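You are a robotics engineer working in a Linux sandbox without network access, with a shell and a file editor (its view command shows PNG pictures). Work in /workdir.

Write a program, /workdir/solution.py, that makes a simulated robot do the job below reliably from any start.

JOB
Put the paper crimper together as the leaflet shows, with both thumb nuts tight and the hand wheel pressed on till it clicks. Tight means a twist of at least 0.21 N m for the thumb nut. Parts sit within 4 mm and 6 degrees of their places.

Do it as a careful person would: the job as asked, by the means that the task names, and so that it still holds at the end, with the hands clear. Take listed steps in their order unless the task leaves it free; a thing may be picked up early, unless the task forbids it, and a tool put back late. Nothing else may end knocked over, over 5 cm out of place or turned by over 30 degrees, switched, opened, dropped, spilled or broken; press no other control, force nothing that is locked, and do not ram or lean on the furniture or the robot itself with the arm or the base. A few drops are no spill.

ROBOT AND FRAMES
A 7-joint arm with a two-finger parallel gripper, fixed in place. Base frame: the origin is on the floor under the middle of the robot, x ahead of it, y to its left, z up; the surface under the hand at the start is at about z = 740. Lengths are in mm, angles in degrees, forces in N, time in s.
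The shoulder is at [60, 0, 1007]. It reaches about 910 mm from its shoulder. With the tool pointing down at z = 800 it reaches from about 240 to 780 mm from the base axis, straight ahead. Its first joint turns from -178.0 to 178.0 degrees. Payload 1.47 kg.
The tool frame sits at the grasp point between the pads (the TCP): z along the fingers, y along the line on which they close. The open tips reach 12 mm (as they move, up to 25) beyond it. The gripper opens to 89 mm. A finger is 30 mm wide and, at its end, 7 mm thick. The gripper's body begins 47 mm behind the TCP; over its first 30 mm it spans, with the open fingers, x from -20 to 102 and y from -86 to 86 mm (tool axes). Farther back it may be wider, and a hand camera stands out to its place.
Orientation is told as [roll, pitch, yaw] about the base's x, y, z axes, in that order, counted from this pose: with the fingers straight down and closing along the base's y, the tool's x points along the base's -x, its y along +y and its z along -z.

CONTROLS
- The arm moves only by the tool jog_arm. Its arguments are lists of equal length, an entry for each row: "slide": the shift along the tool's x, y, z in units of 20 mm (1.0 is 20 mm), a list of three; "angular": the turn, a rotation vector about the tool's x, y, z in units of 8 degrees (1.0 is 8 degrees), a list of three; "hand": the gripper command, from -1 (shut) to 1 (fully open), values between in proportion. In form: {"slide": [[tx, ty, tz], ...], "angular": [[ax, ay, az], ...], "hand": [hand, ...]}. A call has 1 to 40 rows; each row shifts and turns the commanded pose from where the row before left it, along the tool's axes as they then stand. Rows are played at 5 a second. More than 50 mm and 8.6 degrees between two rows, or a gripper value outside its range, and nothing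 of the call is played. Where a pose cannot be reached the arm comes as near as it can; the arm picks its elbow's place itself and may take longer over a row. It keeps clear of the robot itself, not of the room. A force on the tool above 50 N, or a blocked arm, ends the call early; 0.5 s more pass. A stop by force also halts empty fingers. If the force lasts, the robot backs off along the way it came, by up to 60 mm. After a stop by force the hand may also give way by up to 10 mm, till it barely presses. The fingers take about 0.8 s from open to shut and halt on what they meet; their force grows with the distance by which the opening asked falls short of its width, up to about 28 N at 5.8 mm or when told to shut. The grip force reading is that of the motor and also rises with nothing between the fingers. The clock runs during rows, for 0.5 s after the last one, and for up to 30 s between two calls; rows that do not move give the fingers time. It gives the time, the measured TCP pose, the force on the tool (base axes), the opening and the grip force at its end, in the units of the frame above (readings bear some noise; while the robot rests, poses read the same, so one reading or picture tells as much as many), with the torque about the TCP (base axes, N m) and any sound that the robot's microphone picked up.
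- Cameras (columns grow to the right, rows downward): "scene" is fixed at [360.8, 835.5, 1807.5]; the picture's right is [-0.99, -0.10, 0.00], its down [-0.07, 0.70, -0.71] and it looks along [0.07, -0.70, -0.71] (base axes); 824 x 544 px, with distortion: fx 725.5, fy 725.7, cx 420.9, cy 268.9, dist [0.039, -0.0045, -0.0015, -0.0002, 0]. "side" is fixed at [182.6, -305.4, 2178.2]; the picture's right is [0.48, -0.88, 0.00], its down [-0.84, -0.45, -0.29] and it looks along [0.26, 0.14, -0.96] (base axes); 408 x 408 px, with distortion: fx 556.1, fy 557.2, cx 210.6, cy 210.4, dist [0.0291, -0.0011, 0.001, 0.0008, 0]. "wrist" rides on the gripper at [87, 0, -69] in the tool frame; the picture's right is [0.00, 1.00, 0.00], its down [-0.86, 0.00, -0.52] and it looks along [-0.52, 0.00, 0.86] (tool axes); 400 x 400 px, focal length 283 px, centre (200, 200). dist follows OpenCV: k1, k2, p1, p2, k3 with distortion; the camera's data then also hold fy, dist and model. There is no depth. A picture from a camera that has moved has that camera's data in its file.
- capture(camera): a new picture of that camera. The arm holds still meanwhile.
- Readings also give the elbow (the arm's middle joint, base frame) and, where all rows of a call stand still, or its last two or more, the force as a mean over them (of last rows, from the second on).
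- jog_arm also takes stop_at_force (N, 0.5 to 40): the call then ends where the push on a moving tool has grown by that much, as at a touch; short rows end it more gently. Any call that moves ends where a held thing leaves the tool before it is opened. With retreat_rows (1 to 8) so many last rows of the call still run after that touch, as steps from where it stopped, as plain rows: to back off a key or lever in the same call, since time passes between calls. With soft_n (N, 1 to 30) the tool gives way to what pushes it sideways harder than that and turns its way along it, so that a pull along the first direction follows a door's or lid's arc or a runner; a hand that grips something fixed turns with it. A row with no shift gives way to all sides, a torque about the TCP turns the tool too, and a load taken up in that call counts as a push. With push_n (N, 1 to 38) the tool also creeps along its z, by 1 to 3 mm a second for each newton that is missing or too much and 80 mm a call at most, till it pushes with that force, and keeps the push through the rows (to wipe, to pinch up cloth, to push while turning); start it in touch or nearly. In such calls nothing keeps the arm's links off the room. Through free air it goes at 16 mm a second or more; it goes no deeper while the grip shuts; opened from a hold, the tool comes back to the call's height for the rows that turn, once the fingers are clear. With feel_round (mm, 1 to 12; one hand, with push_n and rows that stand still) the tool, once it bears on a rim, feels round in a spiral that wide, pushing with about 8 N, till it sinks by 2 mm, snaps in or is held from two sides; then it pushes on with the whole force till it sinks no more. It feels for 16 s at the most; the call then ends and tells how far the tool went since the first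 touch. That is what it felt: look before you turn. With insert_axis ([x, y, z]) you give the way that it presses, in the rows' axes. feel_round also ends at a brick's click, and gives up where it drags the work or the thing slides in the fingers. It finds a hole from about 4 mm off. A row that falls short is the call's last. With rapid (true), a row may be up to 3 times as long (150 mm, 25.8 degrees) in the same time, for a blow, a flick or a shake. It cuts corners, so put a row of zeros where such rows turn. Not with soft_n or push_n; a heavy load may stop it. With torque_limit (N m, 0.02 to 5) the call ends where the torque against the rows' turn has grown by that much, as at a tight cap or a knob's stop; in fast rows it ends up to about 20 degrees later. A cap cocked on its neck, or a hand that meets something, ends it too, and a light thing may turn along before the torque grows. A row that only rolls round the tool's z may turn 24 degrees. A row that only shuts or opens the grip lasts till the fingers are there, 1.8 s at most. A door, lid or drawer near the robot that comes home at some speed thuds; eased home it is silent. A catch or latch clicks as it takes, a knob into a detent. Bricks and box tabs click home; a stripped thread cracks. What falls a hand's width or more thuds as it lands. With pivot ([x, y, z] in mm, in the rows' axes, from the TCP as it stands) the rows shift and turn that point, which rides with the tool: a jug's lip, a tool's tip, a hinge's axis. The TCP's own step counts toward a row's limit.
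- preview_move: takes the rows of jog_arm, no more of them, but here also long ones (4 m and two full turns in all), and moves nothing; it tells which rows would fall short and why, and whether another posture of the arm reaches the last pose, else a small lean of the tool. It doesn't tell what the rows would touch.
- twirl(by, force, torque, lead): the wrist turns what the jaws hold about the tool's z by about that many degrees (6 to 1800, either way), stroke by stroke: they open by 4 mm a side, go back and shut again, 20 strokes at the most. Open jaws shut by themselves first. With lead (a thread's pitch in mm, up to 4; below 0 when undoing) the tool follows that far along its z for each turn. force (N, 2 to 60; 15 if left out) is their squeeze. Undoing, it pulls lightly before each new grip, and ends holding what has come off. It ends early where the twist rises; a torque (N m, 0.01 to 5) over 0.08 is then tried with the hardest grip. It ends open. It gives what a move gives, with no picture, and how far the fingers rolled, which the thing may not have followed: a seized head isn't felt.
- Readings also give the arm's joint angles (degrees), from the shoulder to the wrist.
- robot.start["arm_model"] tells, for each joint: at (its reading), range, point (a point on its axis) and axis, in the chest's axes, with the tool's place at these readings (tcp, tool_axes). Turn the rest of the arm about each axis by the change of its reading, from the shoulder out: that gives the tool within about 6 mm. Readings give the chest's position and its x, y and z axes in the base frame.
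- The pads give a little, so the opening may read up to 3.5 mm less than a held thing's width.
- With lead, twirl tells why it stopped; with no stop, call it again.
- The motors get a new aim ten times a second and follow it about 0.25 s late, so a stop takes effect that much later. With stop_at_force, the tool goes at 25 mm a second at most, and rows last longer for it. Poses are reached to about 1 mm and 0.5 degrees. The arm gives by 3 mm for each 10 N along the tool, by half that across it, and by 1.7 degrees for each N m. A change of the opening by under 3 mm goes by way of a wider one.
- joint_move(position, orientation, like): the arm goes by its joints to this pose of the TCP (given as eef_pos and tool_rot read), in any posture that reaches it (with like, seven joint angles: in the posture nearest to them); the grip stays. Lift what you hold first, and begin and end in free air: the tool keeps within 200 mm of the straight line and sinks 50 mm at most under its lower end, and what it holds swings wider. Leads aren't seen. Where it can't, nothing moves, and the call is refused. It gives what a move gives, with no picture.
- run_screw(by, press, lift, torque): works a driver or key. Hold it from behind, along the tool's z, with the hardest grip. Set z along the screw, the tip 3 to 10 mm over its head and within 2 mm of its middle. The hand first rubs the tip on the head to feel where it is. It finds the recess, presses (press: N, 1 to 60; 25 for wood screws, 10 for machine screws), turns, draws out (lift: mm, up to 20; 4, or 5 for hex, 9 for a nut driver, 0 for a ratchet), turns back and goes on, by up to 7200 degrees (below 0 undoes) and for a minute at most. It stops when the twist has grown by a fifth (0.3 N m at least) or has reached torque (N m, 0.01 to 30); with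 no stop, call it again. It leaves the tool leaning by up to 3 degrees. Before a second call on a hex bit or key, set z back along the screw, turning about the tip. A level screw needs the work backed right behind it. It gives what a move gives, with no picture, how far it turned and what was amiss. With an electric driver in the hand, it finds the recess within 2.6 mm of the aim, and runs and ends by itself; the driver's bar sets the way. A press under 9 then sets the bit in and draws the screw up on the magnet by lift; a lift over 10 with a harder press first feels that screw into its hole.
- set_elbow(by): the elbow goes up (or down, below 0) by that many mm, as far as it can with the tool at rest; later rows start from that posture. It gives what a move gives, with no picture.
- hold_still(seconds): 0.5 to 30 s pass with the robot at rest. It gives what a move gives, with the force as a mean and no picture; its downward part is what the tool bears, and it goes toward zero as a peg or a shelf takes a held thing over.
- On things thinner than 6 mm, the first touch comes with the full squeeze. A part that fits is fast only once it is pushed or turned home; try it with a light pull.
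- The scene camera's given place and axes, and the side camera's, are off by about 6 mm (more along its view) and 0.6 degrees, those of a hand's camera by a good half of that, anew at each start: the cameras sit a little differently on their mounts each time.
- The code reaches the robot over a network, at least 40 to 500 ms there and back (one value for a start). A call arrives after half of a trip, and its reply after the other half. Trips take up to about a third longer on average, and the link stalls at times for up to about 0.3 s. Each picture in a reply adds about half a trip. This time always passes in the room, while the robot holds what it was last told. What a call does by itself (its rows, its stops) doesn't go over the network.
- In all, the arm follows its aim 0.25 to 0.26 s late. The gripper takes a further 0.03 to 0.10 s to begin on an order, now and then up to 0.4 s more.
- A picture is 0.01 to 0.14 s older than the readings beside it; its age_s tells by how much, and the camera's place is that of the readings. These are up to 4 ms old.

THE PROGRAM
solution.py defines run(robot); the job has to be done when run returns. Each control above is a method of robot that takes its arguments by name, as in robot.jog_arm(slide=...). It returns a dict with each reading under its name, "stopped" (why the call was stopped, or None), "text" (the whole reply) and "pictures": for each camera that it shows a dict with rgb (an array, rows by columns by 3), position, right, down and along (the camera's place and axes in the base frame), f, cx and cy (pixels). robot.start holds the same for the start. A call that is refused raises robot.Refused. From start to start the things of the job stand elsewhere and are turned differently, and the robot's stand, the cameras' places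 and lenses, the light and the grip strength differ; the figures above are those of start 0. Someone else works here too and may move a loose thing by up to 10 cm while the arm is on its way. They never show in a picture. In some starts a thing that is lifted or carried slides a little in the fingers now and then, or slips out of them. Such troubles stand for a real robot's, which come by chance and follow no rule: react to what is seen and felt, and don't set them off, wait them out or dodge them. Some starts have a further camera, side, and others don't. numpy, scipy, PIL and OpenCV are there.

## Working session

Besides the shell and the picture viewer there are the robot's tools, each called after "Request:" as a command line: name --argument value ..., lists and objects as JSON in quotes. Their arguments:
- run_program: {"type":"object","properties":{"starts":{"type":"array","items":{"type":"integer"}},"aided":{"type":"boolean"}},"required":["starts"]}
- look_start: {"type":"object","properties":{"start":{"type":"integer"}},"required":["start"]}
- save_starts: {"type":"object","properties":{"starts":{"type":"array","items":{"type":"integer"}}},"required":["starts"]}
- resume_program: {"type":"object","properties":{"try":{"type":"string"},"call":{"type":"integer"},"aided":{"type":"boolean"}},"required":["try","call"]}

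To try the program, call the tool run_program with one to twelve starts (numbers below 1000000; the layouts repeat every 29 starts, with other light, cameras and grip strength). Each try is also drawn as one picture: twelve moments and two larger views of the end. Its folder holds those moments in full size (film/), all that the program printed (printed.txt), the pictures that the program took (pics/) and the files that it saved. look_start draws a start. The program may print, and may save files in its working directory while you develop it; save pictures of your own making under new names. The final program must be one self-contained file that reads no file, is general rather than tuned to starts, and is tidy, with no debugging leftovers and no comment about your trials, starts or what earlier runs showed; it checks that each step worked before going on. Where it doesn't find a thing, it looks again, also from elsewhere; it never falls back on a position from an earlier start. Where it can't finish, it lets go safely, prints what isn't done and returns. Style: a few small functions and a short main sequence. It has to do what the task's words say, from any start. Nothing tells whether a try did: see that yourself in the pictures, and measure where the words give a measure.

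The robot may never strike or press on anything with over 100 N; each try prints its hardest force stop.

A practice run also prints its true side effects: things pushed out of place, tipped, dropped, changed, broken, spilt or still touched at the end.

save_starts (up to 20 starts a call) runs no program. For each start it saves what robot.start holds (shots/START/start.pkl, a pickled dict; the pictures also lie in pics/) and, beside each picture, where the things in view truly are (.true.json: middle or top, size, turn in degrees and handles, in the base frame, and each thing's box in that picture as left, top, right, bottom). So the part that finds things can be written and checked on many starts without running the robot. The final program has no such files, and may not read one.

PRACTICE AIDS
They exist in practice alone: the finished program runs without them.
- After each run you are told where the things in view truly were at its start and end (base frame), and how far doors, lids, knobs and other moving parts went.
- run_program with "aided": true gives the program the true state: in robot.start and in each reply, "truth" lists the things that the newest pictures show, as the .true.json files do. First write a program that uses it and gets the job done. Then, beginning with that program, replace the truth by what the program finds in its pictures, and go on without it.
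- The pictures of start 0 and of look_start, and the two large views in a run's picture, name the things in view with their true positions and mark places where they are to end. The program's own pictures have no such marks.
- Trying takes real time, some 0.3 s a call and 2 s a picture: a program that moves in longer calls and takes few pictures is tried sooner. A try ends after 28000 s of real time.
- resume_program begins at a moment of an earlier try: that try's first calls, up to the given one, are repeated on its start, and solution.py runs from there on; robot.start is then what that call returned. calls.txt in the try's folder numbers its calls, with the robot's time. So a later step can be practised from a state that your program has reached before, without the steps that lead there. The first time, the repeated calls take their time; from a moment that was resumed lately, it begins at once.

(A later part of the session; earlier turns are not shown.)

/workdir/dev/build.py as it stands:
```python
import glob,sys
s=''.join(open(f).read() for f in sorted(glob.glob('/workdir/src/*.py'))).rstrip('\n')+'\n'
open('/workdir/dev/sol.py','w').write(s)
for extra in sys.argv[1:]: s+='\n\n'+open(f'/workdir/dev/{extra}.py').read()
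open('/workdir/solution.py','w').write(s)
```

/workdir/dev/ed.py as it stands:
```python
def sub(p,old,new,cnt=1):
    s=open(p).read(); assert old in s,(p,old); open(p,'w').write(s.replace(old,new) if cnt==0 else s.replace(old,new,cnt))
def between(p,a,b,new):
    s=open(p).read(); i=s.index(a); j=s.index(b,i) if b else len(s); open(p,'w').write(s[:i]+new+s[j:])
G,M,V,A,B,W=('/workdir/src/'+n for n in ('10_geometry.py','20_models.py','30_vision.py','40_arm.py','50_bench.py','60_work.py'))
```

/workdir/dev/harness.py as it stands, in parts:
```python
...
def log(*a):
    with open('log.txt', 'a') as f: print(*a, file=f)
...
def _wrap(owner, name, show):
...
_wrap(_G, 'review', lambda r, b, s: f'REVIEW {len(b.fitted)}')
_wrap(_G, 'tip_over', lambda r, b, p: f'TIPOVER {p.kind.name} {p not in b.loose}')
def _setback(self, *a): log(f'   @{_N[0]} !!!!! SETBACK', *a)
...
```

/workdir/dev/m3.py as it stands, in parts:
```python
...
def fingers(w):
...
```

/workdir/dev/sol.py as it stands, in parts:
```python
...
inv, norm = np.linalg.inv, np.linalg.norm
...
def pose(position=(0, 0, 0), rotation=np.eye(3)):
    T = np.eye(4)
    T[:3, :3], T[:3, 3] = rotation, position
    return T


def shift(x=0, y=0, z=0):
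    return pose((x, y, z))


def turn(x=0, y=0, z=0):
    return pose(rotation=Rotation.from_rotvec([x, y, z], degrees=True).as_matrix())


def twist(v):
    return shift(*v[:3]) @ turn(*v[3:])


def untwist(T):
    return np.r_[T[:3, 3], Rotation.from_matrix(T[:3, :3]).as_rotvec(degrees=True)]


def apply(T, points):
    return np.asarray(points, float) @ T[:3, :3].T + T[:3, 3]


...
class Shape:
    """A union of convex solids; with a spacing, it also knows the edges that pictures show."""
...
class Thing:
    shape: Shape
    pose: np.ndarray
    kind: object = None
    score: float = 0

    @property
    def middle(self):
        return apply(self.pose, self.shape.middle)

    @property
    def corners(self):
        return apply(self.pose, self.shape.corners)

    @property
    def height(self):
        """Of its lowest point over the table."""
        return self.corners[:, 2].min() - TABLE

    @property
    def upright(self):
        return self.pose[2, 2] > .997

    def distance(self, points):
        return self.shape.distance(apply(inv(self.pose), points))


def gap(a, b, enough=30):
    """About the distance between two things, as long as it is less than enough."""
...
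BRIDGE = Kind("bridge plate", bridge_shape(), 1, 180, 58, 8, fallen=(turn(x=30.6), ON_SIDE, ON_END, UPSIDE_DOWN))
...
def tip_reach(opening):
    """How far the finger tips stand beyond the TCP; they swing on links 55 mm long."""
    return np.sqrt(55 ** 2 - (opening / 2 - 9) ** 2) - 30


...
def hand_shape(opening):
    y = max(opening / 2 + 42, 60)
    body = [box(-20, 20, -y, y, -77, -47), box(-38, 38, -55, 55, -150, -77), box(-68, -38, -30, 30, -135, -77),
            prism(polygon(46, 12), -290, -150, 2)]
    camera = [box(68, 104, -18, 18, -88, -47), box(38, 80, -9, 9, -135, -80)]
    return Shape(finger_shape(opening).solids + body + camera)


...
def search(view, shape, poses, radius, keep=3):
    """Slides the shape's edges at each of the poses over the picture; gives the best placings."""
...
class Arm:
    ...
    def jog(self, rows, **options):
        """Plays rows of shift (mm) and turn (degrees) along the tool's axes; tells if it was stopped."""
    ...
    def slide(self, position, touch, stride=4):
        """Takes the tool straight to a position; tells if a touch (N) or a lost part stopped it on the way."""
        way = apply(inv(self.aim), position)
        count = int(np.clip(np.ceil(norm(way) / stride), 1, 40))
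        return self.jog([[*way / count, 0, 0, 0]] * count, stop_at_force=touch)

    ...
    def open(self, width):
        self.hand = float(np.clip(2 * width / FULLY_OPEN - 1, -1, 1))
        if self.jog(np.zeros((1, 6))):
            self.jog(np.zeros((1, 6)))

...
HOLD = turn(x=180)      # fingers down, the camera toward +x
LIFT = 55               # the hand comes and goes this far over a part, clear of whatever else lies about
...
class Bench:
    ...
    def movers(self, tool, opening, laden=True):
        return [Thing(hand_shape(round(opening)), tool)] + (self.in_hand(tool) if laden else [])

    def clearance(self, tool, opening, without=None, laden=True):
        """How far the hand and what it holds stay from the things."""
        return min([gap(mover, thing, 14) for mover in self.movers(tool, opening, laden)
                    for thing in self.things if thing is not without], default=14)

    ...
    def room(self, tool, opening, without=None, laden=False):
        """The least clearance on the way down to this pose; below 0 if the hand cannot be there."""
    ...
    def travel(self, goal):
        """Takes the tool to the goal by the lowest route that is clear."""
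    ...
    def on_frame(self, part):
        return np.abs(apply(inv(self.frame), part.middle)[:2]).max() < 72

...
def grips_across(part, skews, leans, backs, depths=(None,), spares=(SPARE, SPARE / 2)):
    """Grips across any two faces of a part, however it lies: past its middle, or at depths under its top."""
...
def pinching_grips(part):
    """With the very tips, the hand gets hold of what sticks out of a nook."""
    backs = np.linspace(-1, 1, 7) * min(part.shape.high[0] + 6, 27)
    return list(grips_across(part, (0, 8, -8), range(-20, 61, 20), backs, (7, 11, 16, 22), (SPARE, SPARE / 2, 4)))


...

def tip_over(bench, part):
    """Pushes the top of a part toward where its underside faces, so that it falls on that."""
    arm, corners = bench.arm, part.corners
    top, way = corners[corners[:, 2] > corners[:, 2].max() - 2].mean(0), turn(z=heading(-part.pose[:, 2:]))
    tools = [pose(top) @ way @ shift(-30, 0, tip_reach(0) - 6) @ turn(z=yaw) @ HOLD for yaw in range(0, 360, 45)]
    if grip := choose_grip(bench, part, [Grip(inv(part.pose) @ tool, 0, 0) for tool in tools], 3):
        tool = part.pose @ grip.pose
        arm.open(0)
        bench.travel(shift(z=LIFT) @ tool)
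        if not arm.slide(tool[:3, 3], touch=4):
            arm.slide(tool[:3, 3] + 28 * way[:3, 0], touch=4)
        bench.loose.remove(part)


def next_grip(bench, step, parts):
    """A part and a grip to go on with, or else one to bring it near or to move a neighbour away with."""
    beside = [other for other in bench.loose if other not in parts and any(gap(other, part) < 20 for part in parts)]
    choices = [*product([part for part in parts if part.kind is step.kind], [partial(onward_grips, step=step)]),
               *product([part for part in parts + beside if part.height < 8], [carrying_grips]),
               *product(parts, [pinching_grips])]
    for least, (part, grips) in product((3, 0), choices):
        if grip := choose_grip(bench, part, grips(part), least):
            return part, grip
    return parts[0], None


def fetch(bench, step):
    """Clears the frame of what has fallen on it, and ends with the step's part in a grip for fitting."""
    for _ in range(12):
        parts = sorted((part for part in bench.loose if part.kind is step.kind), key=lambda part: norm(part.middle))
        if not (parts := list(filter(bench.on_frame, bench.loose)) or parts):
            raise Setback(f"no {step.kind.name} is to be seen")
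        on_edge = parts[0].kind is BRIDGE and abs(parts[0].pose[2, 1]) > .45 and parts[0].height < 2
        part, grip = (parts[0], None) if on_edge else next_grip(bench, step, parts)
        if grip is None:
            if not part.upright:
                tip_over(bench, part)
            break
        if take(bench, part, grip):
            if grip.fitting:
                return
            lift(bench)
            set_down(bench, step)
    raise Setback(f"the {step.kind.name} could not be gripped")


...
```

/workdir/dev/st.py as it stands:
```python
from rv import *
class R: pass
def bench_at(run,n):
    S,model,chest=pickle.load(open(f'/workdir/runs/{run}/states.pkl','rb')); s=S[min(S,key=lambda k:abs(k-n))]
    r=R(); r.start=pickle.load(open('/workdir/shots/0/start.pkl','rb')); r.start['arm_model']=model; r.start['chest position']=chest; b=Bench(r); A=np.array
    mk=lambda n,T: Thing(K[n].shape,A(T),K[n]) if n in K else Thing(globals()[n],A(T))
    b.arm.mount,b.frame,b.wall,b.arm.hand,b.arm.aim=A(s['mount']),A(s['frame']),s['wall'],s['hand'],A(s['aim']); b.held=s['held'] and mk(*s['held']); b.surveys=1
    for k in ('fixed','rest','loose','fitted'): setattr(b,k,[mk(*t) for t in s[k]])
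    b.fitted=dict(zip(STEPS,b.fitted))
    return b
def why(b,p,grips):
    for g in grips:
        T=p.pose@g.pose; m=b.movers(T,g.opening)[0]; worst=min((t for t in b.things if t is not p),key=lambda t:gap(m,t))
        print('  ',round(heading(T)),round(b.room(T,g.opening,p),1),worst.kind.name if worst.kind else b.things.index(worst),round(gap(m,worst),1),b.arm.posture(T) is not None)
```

Request:
run_program --starts '[302,303,304,305,306,307,308,309,310]' --aided true

```text
start 302: the program ran to its end; ended at 1609 s after 647 calls; force stops 0; side effects: none; picture: runs/025_start302/film.png
truly, at the start (base frame, mm): bearing block middle [350.0, 301.0, 754.0], turned 173.0 degrees; bearing block middle [433.0, 176.0, 754.0], turned 70.0 degrees; bearing block middle [671.0, 278.0, 754.0], turned 142.0 degrees; bearing block middle [697.0, 367.0, 754.0], turned -118.0 degrees; drive roller middle [527.0, 340.0, 761.0], turned 174.0 degrees; top roller middle [592.0, 343.0, 761.0], turned 174.0 degrees; paper guide middle [558.0, 3.0, 748.0], turned -176.0 degrees; paper guide middle [549.0, -88.0, 748.0], turned -24.0 degrees; bridge plate middle [411.0, 67.0, 750.0], turned 139.0 degrees; thumb nut middle [675.0, 26.0, 747.0], turned -34.0 degrees; thumb nut middle [714.0, -43.0, 747.0], turned -4.0 degrees; hand wheel middle [596.0, -169.0, 758.0], turned 69.0 degrees
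truly, at the end (base frame, mm): bearing block middle [618.0, 191.0, 772.0], turned 90.0 degrees; bearing block middle [617.0, 89.0, 772.0], turned 90.0 degrees; bearing block middle [618.0, 191.0, 800.0], turned 90.0 degrees; bearing block middle [619.0, 90.0, 800.0], turned -90.0 degrees; drive roller middle [618.0, 128.0, 780.0], turned 180.0 degrees; top roller middle [618.0, 139.0, 808.0], turned 0.0 degrees; paper guide middle [575.0, 140.0, 792.0], turned -90.0 degrees; paper guide middle [661.0, 140.0, 792.0], turned -90.0 degrees; bridge plate middle [618.0, 139.0, 825.0], turned -90.0 degrees; thumb nut middle [597.0, 190.0, 842.0], turned -48.0 degrees; thumb nut middle [639.0, 90.0, 842.0], turned -73.0 degrees; hand wheel middle [618.0, 58.0, 780.0], turned 179.0 degrees
The paper crimper is put together.

start 303: the program ran to its end; ended at 1320 s after 544 calls; force stops 0; side effects: none; picture: runs/025_start303/film.png
truly, at the start (base frame, mm): bearing block middle [714.0, 103.0, 754.0], turned 177.0 degrees; bearing block middle [801.0, 139.0, 754.0], turned -160.0 degrees; bearing block middle [404.0, 146.0, 754.0], turned 65.0 degrees; bearing block middle [724.0, 162.0, 754.0], turned 129.0 degrees; drive roller middle [597.0, 201.0, 761.0], turned 169.0 degrees; top roller middle [661.0, 199.0, 761.0], turned 169.0 degrees; paper guide middle [538.0, 66.0, 748.0], turned 72.0 degrees; paper guide middle [666.0, -189.0, 748.0], turned -114.0 degrees; bridge plate middle [456.0, -108.0, 750.0], turned 52.0 degrees; thumb nut middle [675.0, -347.0, 747.0], turned -41.0 degrees; thumb nut middle [759.0, -125.0, 747.0], turned -57.0 degrees; hand wheel middle [712.0, -268.0, 758.0], turned 75.0 degrees
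truly, at the end (base frame, mm): bearing block middle [668.0, -59.0, 772.0], turned 90.0 degrees; bearing block middle [669.0, -59.0, 800.0], turned -90.0 degrees; bearing block middle [668.0, 41.0, 772.0], turned 90.0 degrees; bearing block middle [669.0, 41.0, 800.0], turned 90.0 degrees; drive roller middle [669.0, -21.0, 780.0], turned 180.0 degrees; top roller middle [669.0, -10.0, 808.0], turned 0.0 degrees; paper guide middle [711.0, -10.0, 792.0], turned 90.0 degrees; paper guide middle [625.0, -9.0, 792.0], turned -90.0 degrees; bridge plate middle [669.0, -10.0, 825.0], turned -90.0 degrees; thumb nut middle [647.0, 40.0, 842.0], turned -77.0 degrees; thumb nut middle [689.0, -60.0, 842.0], turned -52.0 degrees; hand wheel middle [669.0, -92.0, 780.0], turned 1.0 degrees; roller rest middle [630.0, 205.0, 751.0], turned -101.0 degrees
The paper crimper is put together.

start 304: the program ran to its end; ended at 631 s after 209 calls; force stops 0; side effects: none; picture: runs/025_start304/film.png
truly, at the start (base frame, mm): bearing block middle [438.0, 157.0, 754.0], turned 89.0 degrees; bearing block middle [644.0, 277.0, 754.0], turned -53.0 degrees; bearing block middle [719.0, 275.0, 754.0], turned 58.0 degrees; bearing block middle [589.0, 32.0, 754.0], turned -34.0 degrees; drive roller middle [473.0, 346.0, 761.0], turned -177.0 degrees; top roller middle [536.0, 359.0, 761.0], turned -177.0 degrees; paper guide middle [469.0, -36.0, 748.0], turned -38.0 degrees; paper guide middle [682.0, -42.0, 748.0], turned -46.0 degrees; bridge plate middle [453.0, 75.0, 750.0], turned 146.0 degrees; thumb nut middle [830.0, -199.0, 747.0], turned 152.0 degrees; thumb nut middle [468.0, -109.0, 747.0], turned -169.0 degrees; hand wheel middle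 [602.0, -70.0, 758.0], turned 113.0 degrees; roller rest middle [503.0, 357.0, 751.0], turned -87.0 degrees; black straw middle [473.0, 513.0, 745.0], turned -91.0 degrees; black straw middle [520.0, 521.0, 745.0], turned -88.0 degrees; blue straw middle [567.0, 515.0, 745.0], turned -91.0 degrees
truly, at the end (base frame, mm): bearing block middle [476.0, 113.0, 749.0], turned 74.0 degrees; bearing block middle [644.0, 277.0, 754.0], turned -53.0 degrees; bearing block middle [719.0, 275.0, 754.0], turned 58.0 degrees; bearing block middle [609.0, 129.0, 764.0], turned 90.0 degrees; drive roller middle [473.0, 346.0, 761.0], turned -177.0 degrees; top roller middle [536.0, 359.0, 761.0], turned -177.0 degrees; paper guide middle [469.0, -36.0, 748.0], turned -38.0 degrees; paper guide middle [682.0, -42.0, 748.0], turned -46.0 degrees; bridge plate middle [451.0, 72.0, 750.0], turned 146.0 degrees; thumb nut middle [830.0, -199.0, 747.0], turned 152.0 degrees; thumb nut middle [468.0, -109.0, 747.0], turned -169.0 degrees; hand wheel middle [602.0, -70.0, 758.0], turned 113.0 degrees
Stopped: the bearing block could not be gripped.
Not fitted: bearing block, bearing block, drive roller, bearing block, bearing block, top roller, paper guide, paper guide, bridge plate, thumb nut, thumb nut, hand wheel.

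start 305: the program ran to its end; ended at 1614 s after 645 calls; force stops 0; side effects: none; picture: runs/025_start305/film.png
truly, at the start (base frame, mm): bearing block middle [726.0, -254.0, 754.0], turned -24.0 degrees; bearing block middle [721.0, 69.0, 754.0], turned 82.0 degrees; bearing block middle [775.0, 92.0, 754.0], turned -97.0 degrees; bearing block middle [447.0, 4.0, 754.0], turned 92.0 degrees; drive roller middle [580.0, 104.0, 761.0], turned -176.0 degrees; top roller middle [643.0, 118.0, 761.0], turned -176.0 degrees; paper guide middle [502.0, -249.0, 748.0], turned 96.0 degrees; paper guide middle [776.0, -48.0, 748.0], turned 118.0 degrees; bridge plate middle [495.0, -119.0, 750.0], turned -124.0 degrees; thumb nut middle [646.0, -3.0, 747.0], turned -48.0 degrees; thumb nut middle [673.0, -260.0, 747.0], turned -91.0 degrees; hand wheel middle [671.0, -351.0, 758.0], turned 92.0 degrees; roller rest middle [610.0, 116.0, 751.0], turned -86.0 degrees; black straw middle [523.0, 263.0, 745.0], turned -91.0 degrees; black straw middle [570.0, 271.0, 745.0], turned -88.0 degrees; blue straw middle [617.0, 265.0, 745.0], turned -91.0 degrees
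truly, at the end (base frame, mm): bearing block middle [668.0, -161.0, 800.0], turned 90.0 degrees; bearing block middle [668.0, -160.0, 772.0], turned 90.0 degrees; bearing block middle [668.0, -59.0, 800.0], turned 90.0 degrees; bearing block middle [668.0, -59.0, 772.0], turned 90.0 degrees; drive roller middle [668.0, -121.0, 780.0], turned -180.0 degrees; top roller middle [668.0, -111.0, 808.0], turned -180.0 degrees; paper guide middle [711.0, -110.0, 792.0], turned 90.0 degrees; paper guide middle [626.0, -110.0, 792.0], turned 90.0 degrees; bridge plate middle [668.0, -110.0, 825.0], turned 90.0 degrees; thumb nut middle [689.0, -160.0, 842.0], turned 82.0 degrees; thumb nut middle [647.0, -60.0, 842.0], turned 106.0 degrees; hand wheel middle [668.0, -192.0, 780.0], turned 179.0 degrees; roller rest middle [610.0, 116.0, 751.0], turned -86.0 degrees; black straw middle [523.0, 263.0, 745.0], turned -91.0 degrees; black straw middle [570.0, 271.0, 745.0], turned -88.0 degrees; blue straw middle [617.0, 265.0, 745.0], turned -91.0 degrees
The paper crimper is put together.

start 306: the program ran to its end; ended at 1119 s after 459 calls; force stops 0; side effects: none; picture: runs/025_start306/film.png
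truly, at the start (base frame, mm): bearing block middle [603.0, 306.0, 754.0], turned 1.0 degrees; bearing block middle [621.0, 237.0, 754.0], turned 92.0 degrees; bearing block middle [510.0, 61.0, 754.0], turned -46.0 degrees; bearing block middle [734.0, 111.0, 754.0], turned 111.0 degrees; drive roller middle [489.0, 230.0, 761.0], turned -172.0 degrees; top roller middle [551.0, 249.0, 761.0], turned -172.0 degrees; paper guide middle [725.0, -136.0, 748.0], turned -19.0 degrees; paper guide middle [459.0, -52.0, 748.0], turned -24.0 degrees; bridge plate middle [512.0, -240.0, 750.0], turned -97.0 degrees; thumb nut middle [732.0, 37.0, 747.0], turned -42.0 degrees; thumb nut middle [813.0, -234.0, 747.0], turned 77.0 degrees; hand wheel middle [604.0, -205.0, 758.0], turned 118.0 degrees; black straw middle [473.0, 413.0, 745.0], turned -91.0 degrees; roller rest middle [518.0, 244.0, 751.0], turned -82.0 degrees; black straw middle [520.0, 421.0, 745.0], turned -88.0 degrees; wooden bead middle [470.0, 518.0, 747.0], turned 0.0 degrees
truly, at the end (base frame, mm): bearing block middle [619.0, 91.0, 800.0], turned 90.0 degrees; bearing block middle [618.0, -10.0, 772.0], turned 90.0 degrees; bearing block middle [619.0, 91.0, 772.0], turned -90.0 degrees; bearing block middle [619.0, -11.0, 800.0], turned -90.0 degrees; drive roller middle [618.0, 28.0, 780.0], turned 180.0 degrees; top roller middle [618.0, 40.0, 808.0], turned -180.0 degrees; paper guide middle [576.0, 40.0, 792.0], turned -90.0 degrees; paper guide middle [662.0, 40.0, 792.0], turned -90.0 degrees; bridge plate middle [618.0, 40.0, 825.0], turned 90.0 degrees; thumb nut middle [597.0, 90.0, 842.0], turned 173.0 degrees; thumb nut middle [639.0, -10.0, 842.0], turned -153.0 degrees; hand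 wheel middle [618.0, -42.0, 780.0], turned 180.0 degrees; roller rest middle [519.0, 244.0, 751.0], turned -82.0 degrees
The paper crimper is put together.

start 307: the program ran to its end; ended at 1394 s after 616 calls; force stops 0; side effects: none; picture: runs/025_start307/film.png
truly, at the start (base frame, mm): bearing block middle [457.0, -89.0, 754.0], turned -22.0 degrees; bearing block middle [787.0, -142.0, 754.0], turned 17.0 degrees; bearing block middle [715.0, 67.0, 754.0], turned -131.0 degrees; bearing block middle [511.0, -93.0, 754.0], turned 160.0 degrees; drive roller middle [480.0, 17.0, 761.0], turned -162.0 degrees; top roller middle [538.0, 46.0, 761.0], turned -162.0 degrees; paper guide middle [520.0, -200.0, 748.0], turned 55.0 degrees; paper guide middle [613.0, -315.0, 748.0], turned -12.0 degrees; bridge plate middle [515.0, -325.0, 750.0], turned -78.0 degrees; thumb nut middle [715.0, -242.0, 747.0], turned 15.0 degrees; thumb nut middle [797.0, -6.0, 747.0], turned 16.0 degrees; hand wheel middle [684.0, -392.0, 758.0], turned 128.0 degrees
truly, at the end (base frame, mm): bearing block middle [668.0, -59.0, 772.0], turned -90.0 degrees; bearing block middle [667.0, -161.0, 800.0], turned 90.0 degrees; bearing block middle [668.0, -59.0, 800.0], turned -90.0 degrees; bearing block middle [668.0, -161.0, 772.0], turned 90.0 degrees; drive roller middle [668.0, -122.0, 780.0], turned 180.0 degrees; top roller middle [667.0, -110.0, 808.0], turned 180.0 degrees; paper guide middle [712.0, -110.0, 792.0], turned -90.0 degrees; paper guide middle [626.0, -110.0, 792.0], turned -90.0 degrees; bridge plate middle [668.0, -109.0, 825.0], turned 90.0 degrees; thumb nut middle [647.0, -60.0, 842.0], turned -12.0 degrees; thumb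 nut middle [689.0, -160.0, 842.0], turned -141.0 degrees; hand wheel middle [668.0, -193.0, 780.0], turned 1.0 degrees; roller rest middle [507.0, 36.0, 751.0], turned -72.0 degrees; black straw middle [523.0, 263.0, 745.0], turned -91.0 degrees; black straw middle [570.0, 271.0, 745.0], turned -88.0 degrees; blue straw middle [617.0, 265.0, 745.0], turned -91.0 degrees
The paper crimper is put together.

start 308: the program ran to its end; ended at 698 s after 183 calls; force stops 0; side effects: none; picture: runs/025_start308/film.png
truly, at the start (base frame, mm): bearing block middle [481.0, -219.0, 754.0], turned 151.0 degrees; bearing block middle [572.0, 18.0, 754.0], turned 31.0 degrees; bearing block middle [779.0, 141.0, 754.0], turned -66.0 degrees; bearing block middle [656.0, 93.0, 754.0], turned -92.0 degrees; drive roller middle [442.0, -52.0, 761.0], turned -174.0 degrees; top roller middle [505.0, -36.0, 761.0], turned -174.0 degrees; paper guide middle [673.0, 33.0, 748.0], turned 37.0 degrees; paper guide middle [657.0, -339.0, 748.0], turned 119.0 degrees; bridge plate middle [462.0, -351.0, 750.0], turned -173.0 degrees; thumb nut middle [542.0, -439.0, 747.0], turned -154.0 degrees; thumb nut middle [677.0, -442.0, 747.0], turned 148.0 degrees; hand wheel middle [743.0, -369.0, 758.0], turned 63.0 degrees; roller rest middle [472.0, -39.0, 751.0], turned -84.0 degrees; black straw middle [473.0, 213.0, 745.0], turned -91.0 degrees
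truly, at the end (base frame, mm): bearing block middle [639.0, -140.0, 759.0], turned 161.0 degrees; bearing block middle [572.0, 18.0, 754.0], turned 31.0 degrees; bearing block middle [779.0, 141.0, 754.0], turned -66.0 degrees; bearing block middle [656.0, 93.0, 754.0], turned -92.0 degrees; drive roller middle [442.0, -52.0, 761.0], turned -174.0 degrees; top roller middle [505.0, -36.0, 761.0], turned -174.0 degrees; paper guide middle [673.0, 33.0, 748.0], turned 37.0 degrees; paper guide middle [657.0, -339.0, 748.0], turned 119.0 degrees; bridge plate middle [462.0, -351.0, 750.0], turned -173.0 degrees; thumb nut middle [542.0, -439.0, 747.0], turned -154.0 degrees; thumb nut middle [677.0, -442.0, 747.0], turned 148.0 degrees; hand wheel middle [743.0, -369.0, 758.0], turned 63.0 degrees; roller rest middle [472.0, -39.0, 751.0], turned -84.0 degrees; black straw middle [473.0, 213.0, 745.0], turned -91.0 degrees; black straw middle [520.0, 221.0, 745.0], turned -88.0 degrees; blue straw middle [567.0, 215.0, 745.0], turned -91.0 degrees
Stopped: the bearing block could not be gripped.
Not fitted: bearing block, bearing block, drive roller, bearing block, bearing block, top roller, paper guide, paper guide, bridge plate, thumb nut, thumb nut, hand wheel.

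start 309: the program ran to its end; ended at 1802 s after 658 calls; force stops 0; side effects: none; picture: runs/025_start309/film.png
truly, at the start (base frame, mm): bearing block middle [509.0, -78.0, 754.0], turned 86.0 degrees; bearing block middle [400.0, 229.0, 754.0], turned -169.0 degrees; bearing block middle [636.0, 171.0, 754.0], turned -53.0 degrees; bearing block middle [671.0, 270.0, 754.0], turned -19.0 degrees; drive roller middle [519.0, 233.0, 761.0], turned 180.0 degrees; top roller middle [583.0, 242.0, 761.0], turned 180.0 degrees; paper guide middle [559.0, -263.0, 748.0], turned 133.0 degrees; paper guide middle [773.0, -170.0, 748.0], turned -79.0 degrees; bridge plate middle [616.0, -130.0, 750.0], turned -136.0 degrees; thumb nut middle [807.0, -295.0, 747.0], turned -142.0 degrees; thumb nut middle [471.0, -270.0, 747.0], turned -58.0 degrees; hand wheel middle [706.0, -227.0, 758.0], turned 94.0 degrees
truly, at the end (base frame, mm): bearing block middle [618.0, -10.0, 772.0], turned 90.0 degrees; bearing block middle [618.0, 91.0, 772.0], turned -90.0 degrees; bearing block middle [618.0, 91.0, 800.0], turned -90.0 degrees; bearing block middle [617.0, -10.0, 800.0], turned -90.0 degrees; drive roller middle [618.0, 28.0, 780.0], turned -180.0 degrees; top roller middle [617.0, 42.0, 808.0], turned -180.0 degrees; paper guide middle [575.0, 40.0, 792.0], turned -90.0 degrees; paper guide middle [661.0, 40.0, 792.0], turned -90.0 degrees; bridge plate middle [617.0, 41.0, 825.0], turned 90.0 degrees; thumb nut middle [639.0, -10.0, 842.0], turned -173.0 degrees; thumb nut middle [597.0, 90.0, 842.0], turned -80.0 degrees; hand wheel middle [618.0, -42.0, 780.0], turned 179.0 degrees; roller rest middle [550.0, 243.0, 751.0],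 turned -90.0 degrees
The paper crimper is put together.

start 310: the program ran to its end; ended at 3853 s after 1094 calls; force stops 0; side effects: none; picture: runs/025_start310/film.png
truly, at the start (base frame, mm): bearing block middle [691.0, -248.0, 754.0], turned 74.0 degrees; bearing block middle [719.0, 203.0, 754.0], turned -97.0 degrees; bearing block middle [663.0, -163.0, 754.0], turned 117.0 degrees; bearing block middle [717.0, -146.0, 754.0], turned -177.0 degrees; drive roller middle [504.0, 64.0, 761.0], turned -147.0 degrees; top roller middle [552.0, 107.0, 761.0], turned -147.0 degrees; paper guide middle [733.0, -19.0, 748.0], turned 104.0 degrees; paper guide middle [431.0, -305.0, 748.0], turned -9.0 degrees; bridge plate middle [379.0, -111.0, 750.0], turned 36.0 degrees; thumb nut middle [556.0, -258.0, 747.0], turned 88.0 degrees; thumb nut middle [504.0, -237.0, 747.0], turned 161.0 degrees; hand wheel middle [736.0, -300.0, 758.0], turned 69.0 degrees; roller rest middle [524.0, 89.0, 751.0], turned -57.0 degrees; black straw middle [473.0, 313.0, 745.0], turned -91.0 degrees; black straw middle [520.0, 321.0, 745.0], turned -88.0 degrees; blue straw middle [567.0, 315.0, 745.0], turned -91.0 degrees
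truly, at the end (base frame, mm): bearing block middle [619.0, -110.0, 772.0], turned 90.0 degrees; bearing block middle [618.0, -11.0, 800.0], turned -90.0 degrees; bearing block middle [618.0, -110.0, 800.0], turned 90.0 degrees; bearing block middle [618.0, -10.0, 772.0], turned -90.0 degrees; drive roller middle [619.0, -70.0, 780.0], turned -180.0 degrees; top roller middle [618.0, -61.0, 808.0], turned 0.0 degrees; paper guide middle [657.0, -56.0, 805.0], turned -86.0 degrees; paper guide middle [661.0, -60.0, 792.0], turned -88.0 degrees; bridge plate middle [379.0, -111.0, 750.0], turned 36.0 degrees; thumb nut middle [556.0, -258.0, 747.0], turned 88.0 degrees; thumb nut middle [504.0, -237.0, 747.0], turned 161.0 degrees; hand wheel middle [736.0, -300.0, 758.0], turned 69.0 degrees; roller rest middle [524.0, 90.0, 751.0], turned -57.0 degrees; black straw middle [473.0, 313.0, 745.0], turned -91.0 degrees
Stopped: no paper guide is to be seen.
Not fitted: paper guide, bridge plate, thumb nut, thumb nut, hand wheel.
```

```bash
cd /workdir; python dev/sum.py 025 | cut -c1-130 | awk '{k=$0; sub(/^ *@[0-9]+ /,"",k); if(k!=p) print; p=k}' | awk '/^[0-9]/{c=0} {if(c++<17) print}'
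```

```text
302(L12) t1609 fitted 14 setdowns 5 The paper crimper is put together.
      @21  the bearing block is no longer there
      #153 heard: thud stopped: the held thing left the tool 
      @153  the held thing left the tool; the commanded pose is now the measured one
      @192 DROPPED tilt bearing block at [ 38. 129.  94.]
      @266 DROPPED tilt paper guide at [ -68. -224.   79.]
      @337 DROPPED tilt bridge plate at [-207.  -73.   83.]
      @361 DROPPED pass bridge plate at [-50. -19. 158.]
      @376 recheck True bridge plate up -1 TRUE err [ 0.8  0.5 -0. ] tilt 180
      @383  the held thing left the tool; the commanded pose is now the measured one
      @400 tip_over TIPOVER bridge plate True
      @400  the bridge plate could not be gripped
      @444 review REVIEW 7
      @459  no paper guide is to be seen
      @475 recheck True paper guide up -0 TRUE err [ 0.8  1.  -0. ] tilt 90
      @490 recheck True paper guide up -0 TRUE err [1.3 0.6 0. ] tilt 90
303(L13) t1320 fitted 12 setdowns 4 The paper crimper is put together.
      @53  the bearing block has slid in the fingers
      @167 DROPPED tilt bearing block at [-138.  199.   94.]
      @186 recheck True bearing block up -0 TRUE err [ 0.9 -0.5  0.1] tilt 90
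      @259  the held thing left the tool; the commanded pose is now the measured one
      @312 DROPPED seat paper guide at [-48.   0. 153.]
      @324 find_stray STRAY paper guide spot [-36.  -4.  58.] -> up 1.00 s0.80 TRUE err [-0.3 -0.5 -0.1] tilt 3
      #353 heard: thud 
      @353 DROPPED pass paper guide at [-126.    1.  152.]
      @365 find_stray STRAY paper guide spot [-58. -19.  62.] -> up -0.64 s0.26 TRUE err [-61.5  22.1 -51. ] tilt 0
      @443  the fingers missed the thumb nut
304(L14) t631 fitted 0 setdowns 0 Stopped: the bearing block could not be gripped.
Not fitted: bearing block, bearing block, drive roller, beari
      #29 heard: thud 
      @30  the bearing block has slid in the fingers
      @48 recheck True bearing block up -0 TRUE err [0.4 0.1 0.1] tilt 90
      @54  the held thing left the tool; the commanded pose is now the measured one
      #84 heard: thud 
      @84 DROPPED pass bearing block at [ -8.   4. 168.]
      @98 find_stray STRAY bearing block spot [-4. -8. 34.] -> up 1.00 s0.78 TRUE err [-0.1 -0.9  0.4] tilt 0
      @98  the bearing block could not be gripped
305(L15) t1614 fitted 12 setdowns 8 The paper crimper is put together.
      @91  the bearing block is no longer there
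      @256  the held thing left the tool; the commanded pose is now the measured one
      @268 find_stray STRAY paper guide spot [-56. -55.  34.] -> up 1.00 s0.60 TRUE err [ 0.2 -1.  -4.8] tilt 17
      @289 find_stray STRAY paper guide spot [-20. 100.  26.] -> up -0.10 s0.32 TRUE err [ 53.2 -96.6  26.6] tilt 0
      @301 find_stray STRAY paper guide spot [-57. -63.  18.] -> up 0.95 s0.80 TRUE err [ 0.3 -0.4  0.2] tilt 17
      @304 recheck True paper guide up 1 TRUE err [ 0.6 -0.3  0.2] tilt 17
      @309  the paper guide has not come up
      @324 find_stray STRAY paper guide spot [-61. -60.  18.] -> up 0.95 s0.83 TRUE err [-0.3 -0.2 -0.2] tilt 18
      @330 recheck True paper guide up 1 TRUE err [-1.3 -0.4 -0.2] tilt 18
      @411 DROPPED tilt thumb nut at [   4. -150.   84.]
      @431 recheck True thumb nut up -0 TRUE err [ 0.4 -0.6 -0.3] tilt 90
      #532 heard: thud 
      @532 DROPPED pass hand wheel at [   2. -155.  160.]
      #575 heard: thud 
      @575 DROPPED pass hand wheel at [   2. -100.  160.]
306(L16) t1119 fitted 12 setdowns 2 The paper crimper is put together.
      #75 heard: thud 
      @75 DROPPED seat drive roller at [ -0.  -1. 159.]
      @89 find_stray STRAY drive roller spot [-0. -1. 42.] -> up 1.00 s0.72 TRUE err [ 0.1  0.7 -1. ] tilt 90
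      @116  the bearing block is no longer there
      @237 DROPPED tilt bridge plate at [-106. -280.   84.]
      @262 DROPPED tilt bridge plate at [-105. -283.   85.]
      #407 heard: thud 
      @407 DROPPED pass hand wheel at [ -1. -94. 159.]
307(L17) t1394 fitted 12 setdowns 12 The paper crimper is put together.
      @75  the drive roller has slid in the fingers
      @163  the held thing left the tool; the commanded pose is now the measured one
      @174 find_stray STRAY bearing block spot [-45. -91.  14.] -> up -0.88 s0.81 TRUE err [ 0.3 -0.4  0.4] tilt 151
      @177 recheck True bearing block up -1 TRUE err [0.6 0.1 0.4] tilt 151
      @194 recheck True bearing block up 0 TRUE err [ 0.7 -1.5  0. ] tilt 180
      @198 recheck True bearing block up -0 TRUE err [-0.7 -0.2  0. ] tilt 180
      @202 recheck True bearing block up -0 TRUE err [ 0.6 -1.2  0. ] tilt 180
      @218 recheck True bearing block up 0 TRUE err [-0.  -0.4  0.1] tilt 90
      @221 recheck True bearing block up 0 TRUE err [ 0.1 -0.6  0.1] tilt 90
      @236 recheck True bearing block up -0 TRUE err [ 0.9 -0.7  0.1] tilt 90
      @285  the top roller has slid in the fingers
      @339 DROPPED pass paper guide at [ 33.  -7. 152.]
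      @353 find_stray STRAY paper guide spot [ 45. -27.  50.] -> up 0.00 s0.72 TRUE err [ 0.6  0.1 -2.2] tilt 90
      @356 recheck True paper guide up 0 TRUE err [-0.8 -0.2 -2.2] tilt 90
      @372 recheck True paper guide up -0 TRUE err [ 0.4 -1.2  0.2] tilt 90
      @519  the thumb nut has slid in the fingers
308(L18) t698 fitted 0 setdowns 0 Stopped: the bearing block could not be gripped.
Not fitted: bearing block, bearing block, drive roller, beari
      @29 DROPPED pass bearing block at [-24.  30. 167.]
      @43 find_stray STRAY bearing block spot [20. 18. 22.] -> up 0.02 s0.71 TRUE err [ 0.1 -0.  -0.8] tilt 90
      @45 tip_over TIPOVER bearing block False
      @45  the bearing block could not be gripped
      @57 tip_over TIPOVER bearing block False
      @57  the bearing block could not be gripped
      @69 tip_over TIPOVER bearing block False
      @69  the bearing block could not be gripped
      @81 tip_over TIPOVER bearing block False
      @81  the bearing block could not be gripped
      @92 tip_over TIPOVER bearing block False
      @92  the bearing block could not be gripped
      @103 tip_over TIPOVER bearing block False
      @103  the bearing block could not be gripped
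      @114 tip_over TIPOVER bearing block False
309(L19) t1802 fitted 12 setdowns 10 The paper crimper is put together.
      @148  the top roller has slid in the fingers
      @204  the paper guide has slid in the fingers
      @233  the paper guide has not come up
      @260 DROPPED seat paper guide at [ 48.   0. 151.]
      @272 find_stray STRAY paper guide spot [ 52. -16.  66.] -> up -0.64 s0.30 TRUE err [ 47.9  51.5 -59.7] tilt 18
      @327 recheck True paper guide up -1 TRUE err [ 0.9 -0.2 -0. ] tilt 180
      @344 recheck True paper guide up -1
      @364 recheck True paper guide up -1 TRUE err [ 0.2 -1.1 -0. ] tilt 180
      @381 recheck True paper guide up -0 TRUE err [ 0.7 -0.   0.2] tilt 90
      @408  the paper guide has slid in the fingers
      @436 DROPPED seat paper guide at [-49.  -0. 152.]
      @450 find_stray STRAY paper guide spot [-37.   4.  50.] -> up 1.00 s0.77 TRUE err [ 0.5 -0.2 -0. ] tilt 0
      #563 heard: thud 
      @563 DROPPED pass hand wheel at [  15. -121.  160.]
      @605 DROPPED tilt hand wheel at [   7. -160.   87.]
310(L20) t3852 fitted 7 setdowns 3 Stopped: no paper guide is to be seen.
Not fitted: paper guide, bridge plate, thumb nut, thumb nut, hand wheel
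      @30 DROPPED seat bearing block at [ -1.  50. 167.]
      @44 find_stray STRAY bearing block spot [ 3. 46. 94.] -> up 0.94 s0.75 TRUE err [0.3 0.3 0.1] tilt 20
      @47 recheck True bearing block up 1 TRUE err [0.4 0.2 0.1] tilt 20
      @198 DROPPED pass top roller at [ -4.  11. 157.]
      @227  the top roller has slid in the fingers
      @302  the paper guide has not come up
      @327 DROPPED pass paper guide at [ 22.  17. 153.]
      @341 find_stray STRAY paper guide spot [26. 33. 74.] -> up 1.00 s0.62 TRUE err [ 0.5  1.2 -3. ] tilt 13
      @344 recheck True paper guide up 1 TRUE err [-1.   0.5 -3. ] tilt 13
      @349  the fingers missed the paper guide
      @362 find_stray STRAY paper guide spot [56. 61. 18.] -> up -1.00 s0.61 TRUE err [ -4.8 -44.9  46.4] tilt 0
      @362 tip_over TIPOVER paper guide False
      @362  the paper guide could not be gripped
      @373 find_stray STRAY paper guide spot [57. 61. 18.] -> up -0.07 s0.37 TRUE err [-19.  -41.7  38.8] tilt 0
      @396 find_stray STRAY paper guide spot [-28.  44.  98.] -> up -0.79 s0.28 TRUE err [ 71.8 -26.2 -35. ] tilt 10
```

```bash
cd /workdir/dev; cat > t29.py <<'E'
from st import *
b=bench_at('025_start304',99); p=[t for t in b.loose if b.on_frame(t)][0]; print(untwist(inv(b.frame)@p.pose), p.height)
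G=pinching_grips(p); print(len(G))
rows=[]
for g in G:
    T=p.pose@g.pose; m=b.movers(T,g.opening)[0]
    c=b.clearance(T,g.opening,p,False)
    rows.append((c,g,T))
rows.sort(key=lambda r:-r[0])
for c,g,T in rows[:8]:
    print(round(c,1),untwist(inv(b.frame)@T@inv(HOLD)),g.width,g.opening,round(b.room(T,g.opening,p),1),round(b.clearance(T,g.width,p,False),1),[round(gap(Thing(Shape([s]),T),b.fixed[0]),1) for s in hand_shape(round(g.opening)).solids])
E
python t29.py; cd ..; python - <<'E'
import glob,re,pickle,numpy as np
n=0;ev=[]
for d in sorted(glob.glob('runs/01[4-9]_start*')+glob.glob('runs/02[045]_start*')):
    try: L=open(d+'/log.txt').read().split('\n')
    except: continue
    n+=1; fr=None; kind=None
    for i,l in enumerate(L):
        m=re.search(r'frame \[\s*([-\d.]+)\s+([-\d.]+)',l)
        if m and 'explore' in l: fr=np.array([float(m[1]),float(m[2])])
        m=re.search(r'recheck True (\w+ \w+)',l)
        if m: kind=m[1]
        if l.startswith('#') and 'left the tool' in l and 'DROPPED' not in L[i+1]:
            p=np.array(eval(re.search(r'-> (\[[^]]*\])',l)[1])); q=p[:2]-fr
            ev.append((kind.split()[-1],*q.round().astype(int).tolist(),int(p[2]-740),l.split()[2]))
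print(n,len(ev)); print([e for e in ev if max(abs(e[1]),abs(e[2]))<110]); 
from collections import Counter; print(Counter(e[0] for e in ev),Counter(e[4] for e in ev))
E
```

```text
[ -8.53 -10.23   9.64   0.54  -0.69  -0.16] 9.388130172560864
2946
1.6 [-26.58 -10.66  59.6    0.47 -40.    -0.34] 18.200000000000017 22.200000000000017 -1 1.6 [1.4, 7.9, 2.4, 1.8, 1.4, 6.3, 5.2, 4.2, 12.7, 30, 30, 30, 30, 30]
0.9 [-26.58 -10.66  59.6    0.47 -40.    -0.34] 18.200000000000017 25.200000000000017 -1 1.6 [2.4, 8.9, 0.9, 1.9, 1.4, 6.3, 5.3, 2.7, 12.7, 30, 30, 30, 30, 30]
-0.6 [-6.14  9.38 46.53 -0.49 -0.56 81.84] 27.90000000000009 34.19819316374696 -1 2.3 [12.1, 10.2, 8.4, 19.9, 3.2, -0.6, 6.0, 12.6, 10.5, 16.1, 16.7, 30, 16.9, 19.3]
-0.6 [ -6.14   9.38  46.53   0.59  -0.51 -98.16] 27.90000000000009 34.19819316374696 -1 2.3 [3.2, -0.6, 6.0, 12.6, 12.1, 10.2, 8.4, 19.9, 10.5, 16.1, 16.2, 30, 6.3, 23.8]
-0.6 [-6.07  9.38 40.53 -0.49 -0.56 81.84] 27.90000000000009 34.19819316374696 -1 0.1 [6.1, 10.1, 8.3, 13.9, 3.2, -0.6, 0.1, 12.6, 10.5, 10.2, 10.8, 30, 16.9, 13.3]
-0.6 [ -6.07   9.38  40.53   0.59  -0.51 -98.16] 27.90000000000009 34.19819316374696 -1 0.1 [3.2, -0.6, 0.1, 12.6, 6.1, 10.1, 8.3, 13.9, 10.5, 10.2, 10.2, 30, 0.4, 23.7]
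-0.7 [-26.58 -10.62  55.6    0.47 -40.    -0.34] 18.200000000000017 25.200000000000017 -1 -0.9 [2.4, 9.0, 0.9, -0.0, -0.7, 3.7, 1.6, 2.7, 13.0, 30, 30, 30, 29.7, 30]
-0.8 [-26.58 -10.62  55.6    0.47 -40.    -0.34] 18.200000000000017 22.200000000000017 -1 -0.9 [0.9, 7.9, 2.4, -0.0, -0.8, 3.6, 1.6, 4.2, 13.0, 30, 30, 30, 29.7, 30]
87 35
[('block', 0, 50, 167, 'jog_a'), ('guide', -49, 1, 152, 'joint'), ('roller', 6, -99, 160, 'joint'), ('roller', -24, -10, 103, 'jog_a'), ('block', -50, 29, 167, 'joint'), ('block', -1, -49, 166, 'joint'), ('guide', -51, 43, 153, 'joint'), ('block', -100, -29, 122, 'joint'), ('guide', -68, -79, 153, 'joint'), ('guide', -73, -88, 84, 'jog_a'), ('block', -1, -50, 166, 'joint')]
Counter({'guide': 15, 'block': 9, 'plate': 4, 'nut': 4, 'roller': 2, 'wheel': 1}) Counter({'jog_a': 19, 'joint': 16})
```

```bash
cd /workdir && python - <<'E'
import sys; sys.path.insert(0,'dev')
from ed import *
between(W,"def tip_over(bench, part):","def next_grip(bench, step, parts):",'''def is_on_edge(part):
    """The bridge plate is too long to be turned off its edge in the fingers."""
    return part.kind is BRIDGE and abs(part.pose[2, 1]) > .45 and part.height < 2


def freeing_moves(bench, part):
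    """Twists of a part's top that tip it off its edge, or that take it to where the fingers can get round it."""
    if is_on_edge(part):
        yield np.r_[-25 * part.pose[:2, 2] / norm(part.pose[:2, 2]), 0, 0, 0, 0]
    for x, y, yaw in sorted(product(range(-32, 33, 8), range(-32, 33, 8), range(-40, 41, 20)), key=norm)[1:]:
        move = np.array([x, y, 0, 0, 0, yaw])
        path = [Thing(part.shape, pose(part.top + (0, 0, 3)) @ twist(move * share) @ pose(-part.top) @ part.pose)
                for share in (.5, 1)]
        if all(gap(moved, thing) > 0 for moved in path for thing in bench.things if thing is not part) and any(
                bench.room(path[1].pose @ grip.pose, grip.opening, part) > 4
                for grip in grips_across(path[1], (0,), (0,), (0,), (14,))):
            yield move


def nudge(bench, part):
    """Presses the shut finger tips lightly on a part that they cannot grip, and drags it along."""
    arm, top = bench.arm, pose(part.top)
    tools = [turn(z=yaw) @ shift(x, 0, tip_reach(0)) @ HOLD for x, yaw in product((0, -8, 8), range(0, 360, 45))]
    for move in freeing_moves(bench, part):
        for tool in tools:
            if all(bench.room(top @ twist(move * share) @ tool, 0, part) > 2 for share in (0, .5, 1)):
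                arm.open(0)
                bench.travel(shift(z=LIFT) @ top @ tool)
                bench.loose.remove(part)
                if arm.slide((top @ tool)[:3, 3] - (0, 0, 4), touch=2):
                    arm.jog([untwist(inv(tool) @ twist(move / 10) @ tool)] * 10, push_n=4)
                return


''')
sub(W,"""        on_edge = parts[0].kind is BRIDGE and abs(parts[0].pose[2, 1]) > .45 and parts[0].height < 2
        part, grip = (parts[0], None) if on_edge else next_grip(bench, step, parts)
        if grip is None:
            if not part.upright:
                tip_over(bench, part)
            break
""","""        part, grip = (parts[0], None) if is_on_edge(parts[0]) else next_grip(bench, step, parts)
        if grip is None:
            nudge(bench, part)
            break
""")
sub(G,'''    @property
    def height(self):''','''    @property
    def top(self):
        corners = self.corners
        return corners[corners[:, 2] > corners[:, 2].max() - 2].mean(0)

    @property
    def height(self):''')
sub('dev/harness.py',"_wrap(_G, 'tip_over', lambda r, b, p: f'TIPOVER {p.kind.name} {p not in b.loose}')","_wrap(_G, 'nudge', lambda r, b, p: f'TIPOVER {p.kind.name} {p not in b.loose} {untwist(inv(b.frame) @ p.pose).round()}')")
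E
python dev/build.py harness; cd dev; cat > t30.py <<'E'
from st import *
import time,itertools
for run,n in (('025_start304',99),('025_start308',45),('017_start170',330)):
    b=bench_at(run,n); P=[t for t in b.loose if b.on_frame(t)]
    if not P: print(run,'none'); continue
    p=P[0]; print(run,untwist(inv(b.frame)@p.pose),apply(inv(b.frame),p.top)); t=time.time()
    top=pose(p.top); tools = [turn(z=yaw) @ shift(x, 0, tip_reach(0)) @ HOLD for x, yaw in product((0, -8, 8), range(0, 360, 45))]
    for m in itertools.islice(freeing_moves(b,p),4):
        print('  ',m,sum(all(b.room(top @ twist(m * share) @ tool, 0, p) > 2 for share in (0, .5, 1)) for tool in tools),round(time.time()-t))
E
python t30.py
```

```text
025_start304 [ -8.53 -10.23   9.64   0.54  -0.69  -0.16] [ -8.87 -10.5   37.64]
   [8 0 0 0 0 0] 5 1
   [ 8 -8  0  0  0  0] 3 1
   [8 8 0 0 0 0] 5 2
   [ 8 16  0  0  0  0] 5 3
025_start308 [ 7.44 21.39 19.5  70.72 64.04 64.6 ] [21.27 19.96 28.91]
017_start170 [-27.42 -26.44  49.25 -80.    34.02  32.07] [-30.76   0.48  66.74]
```

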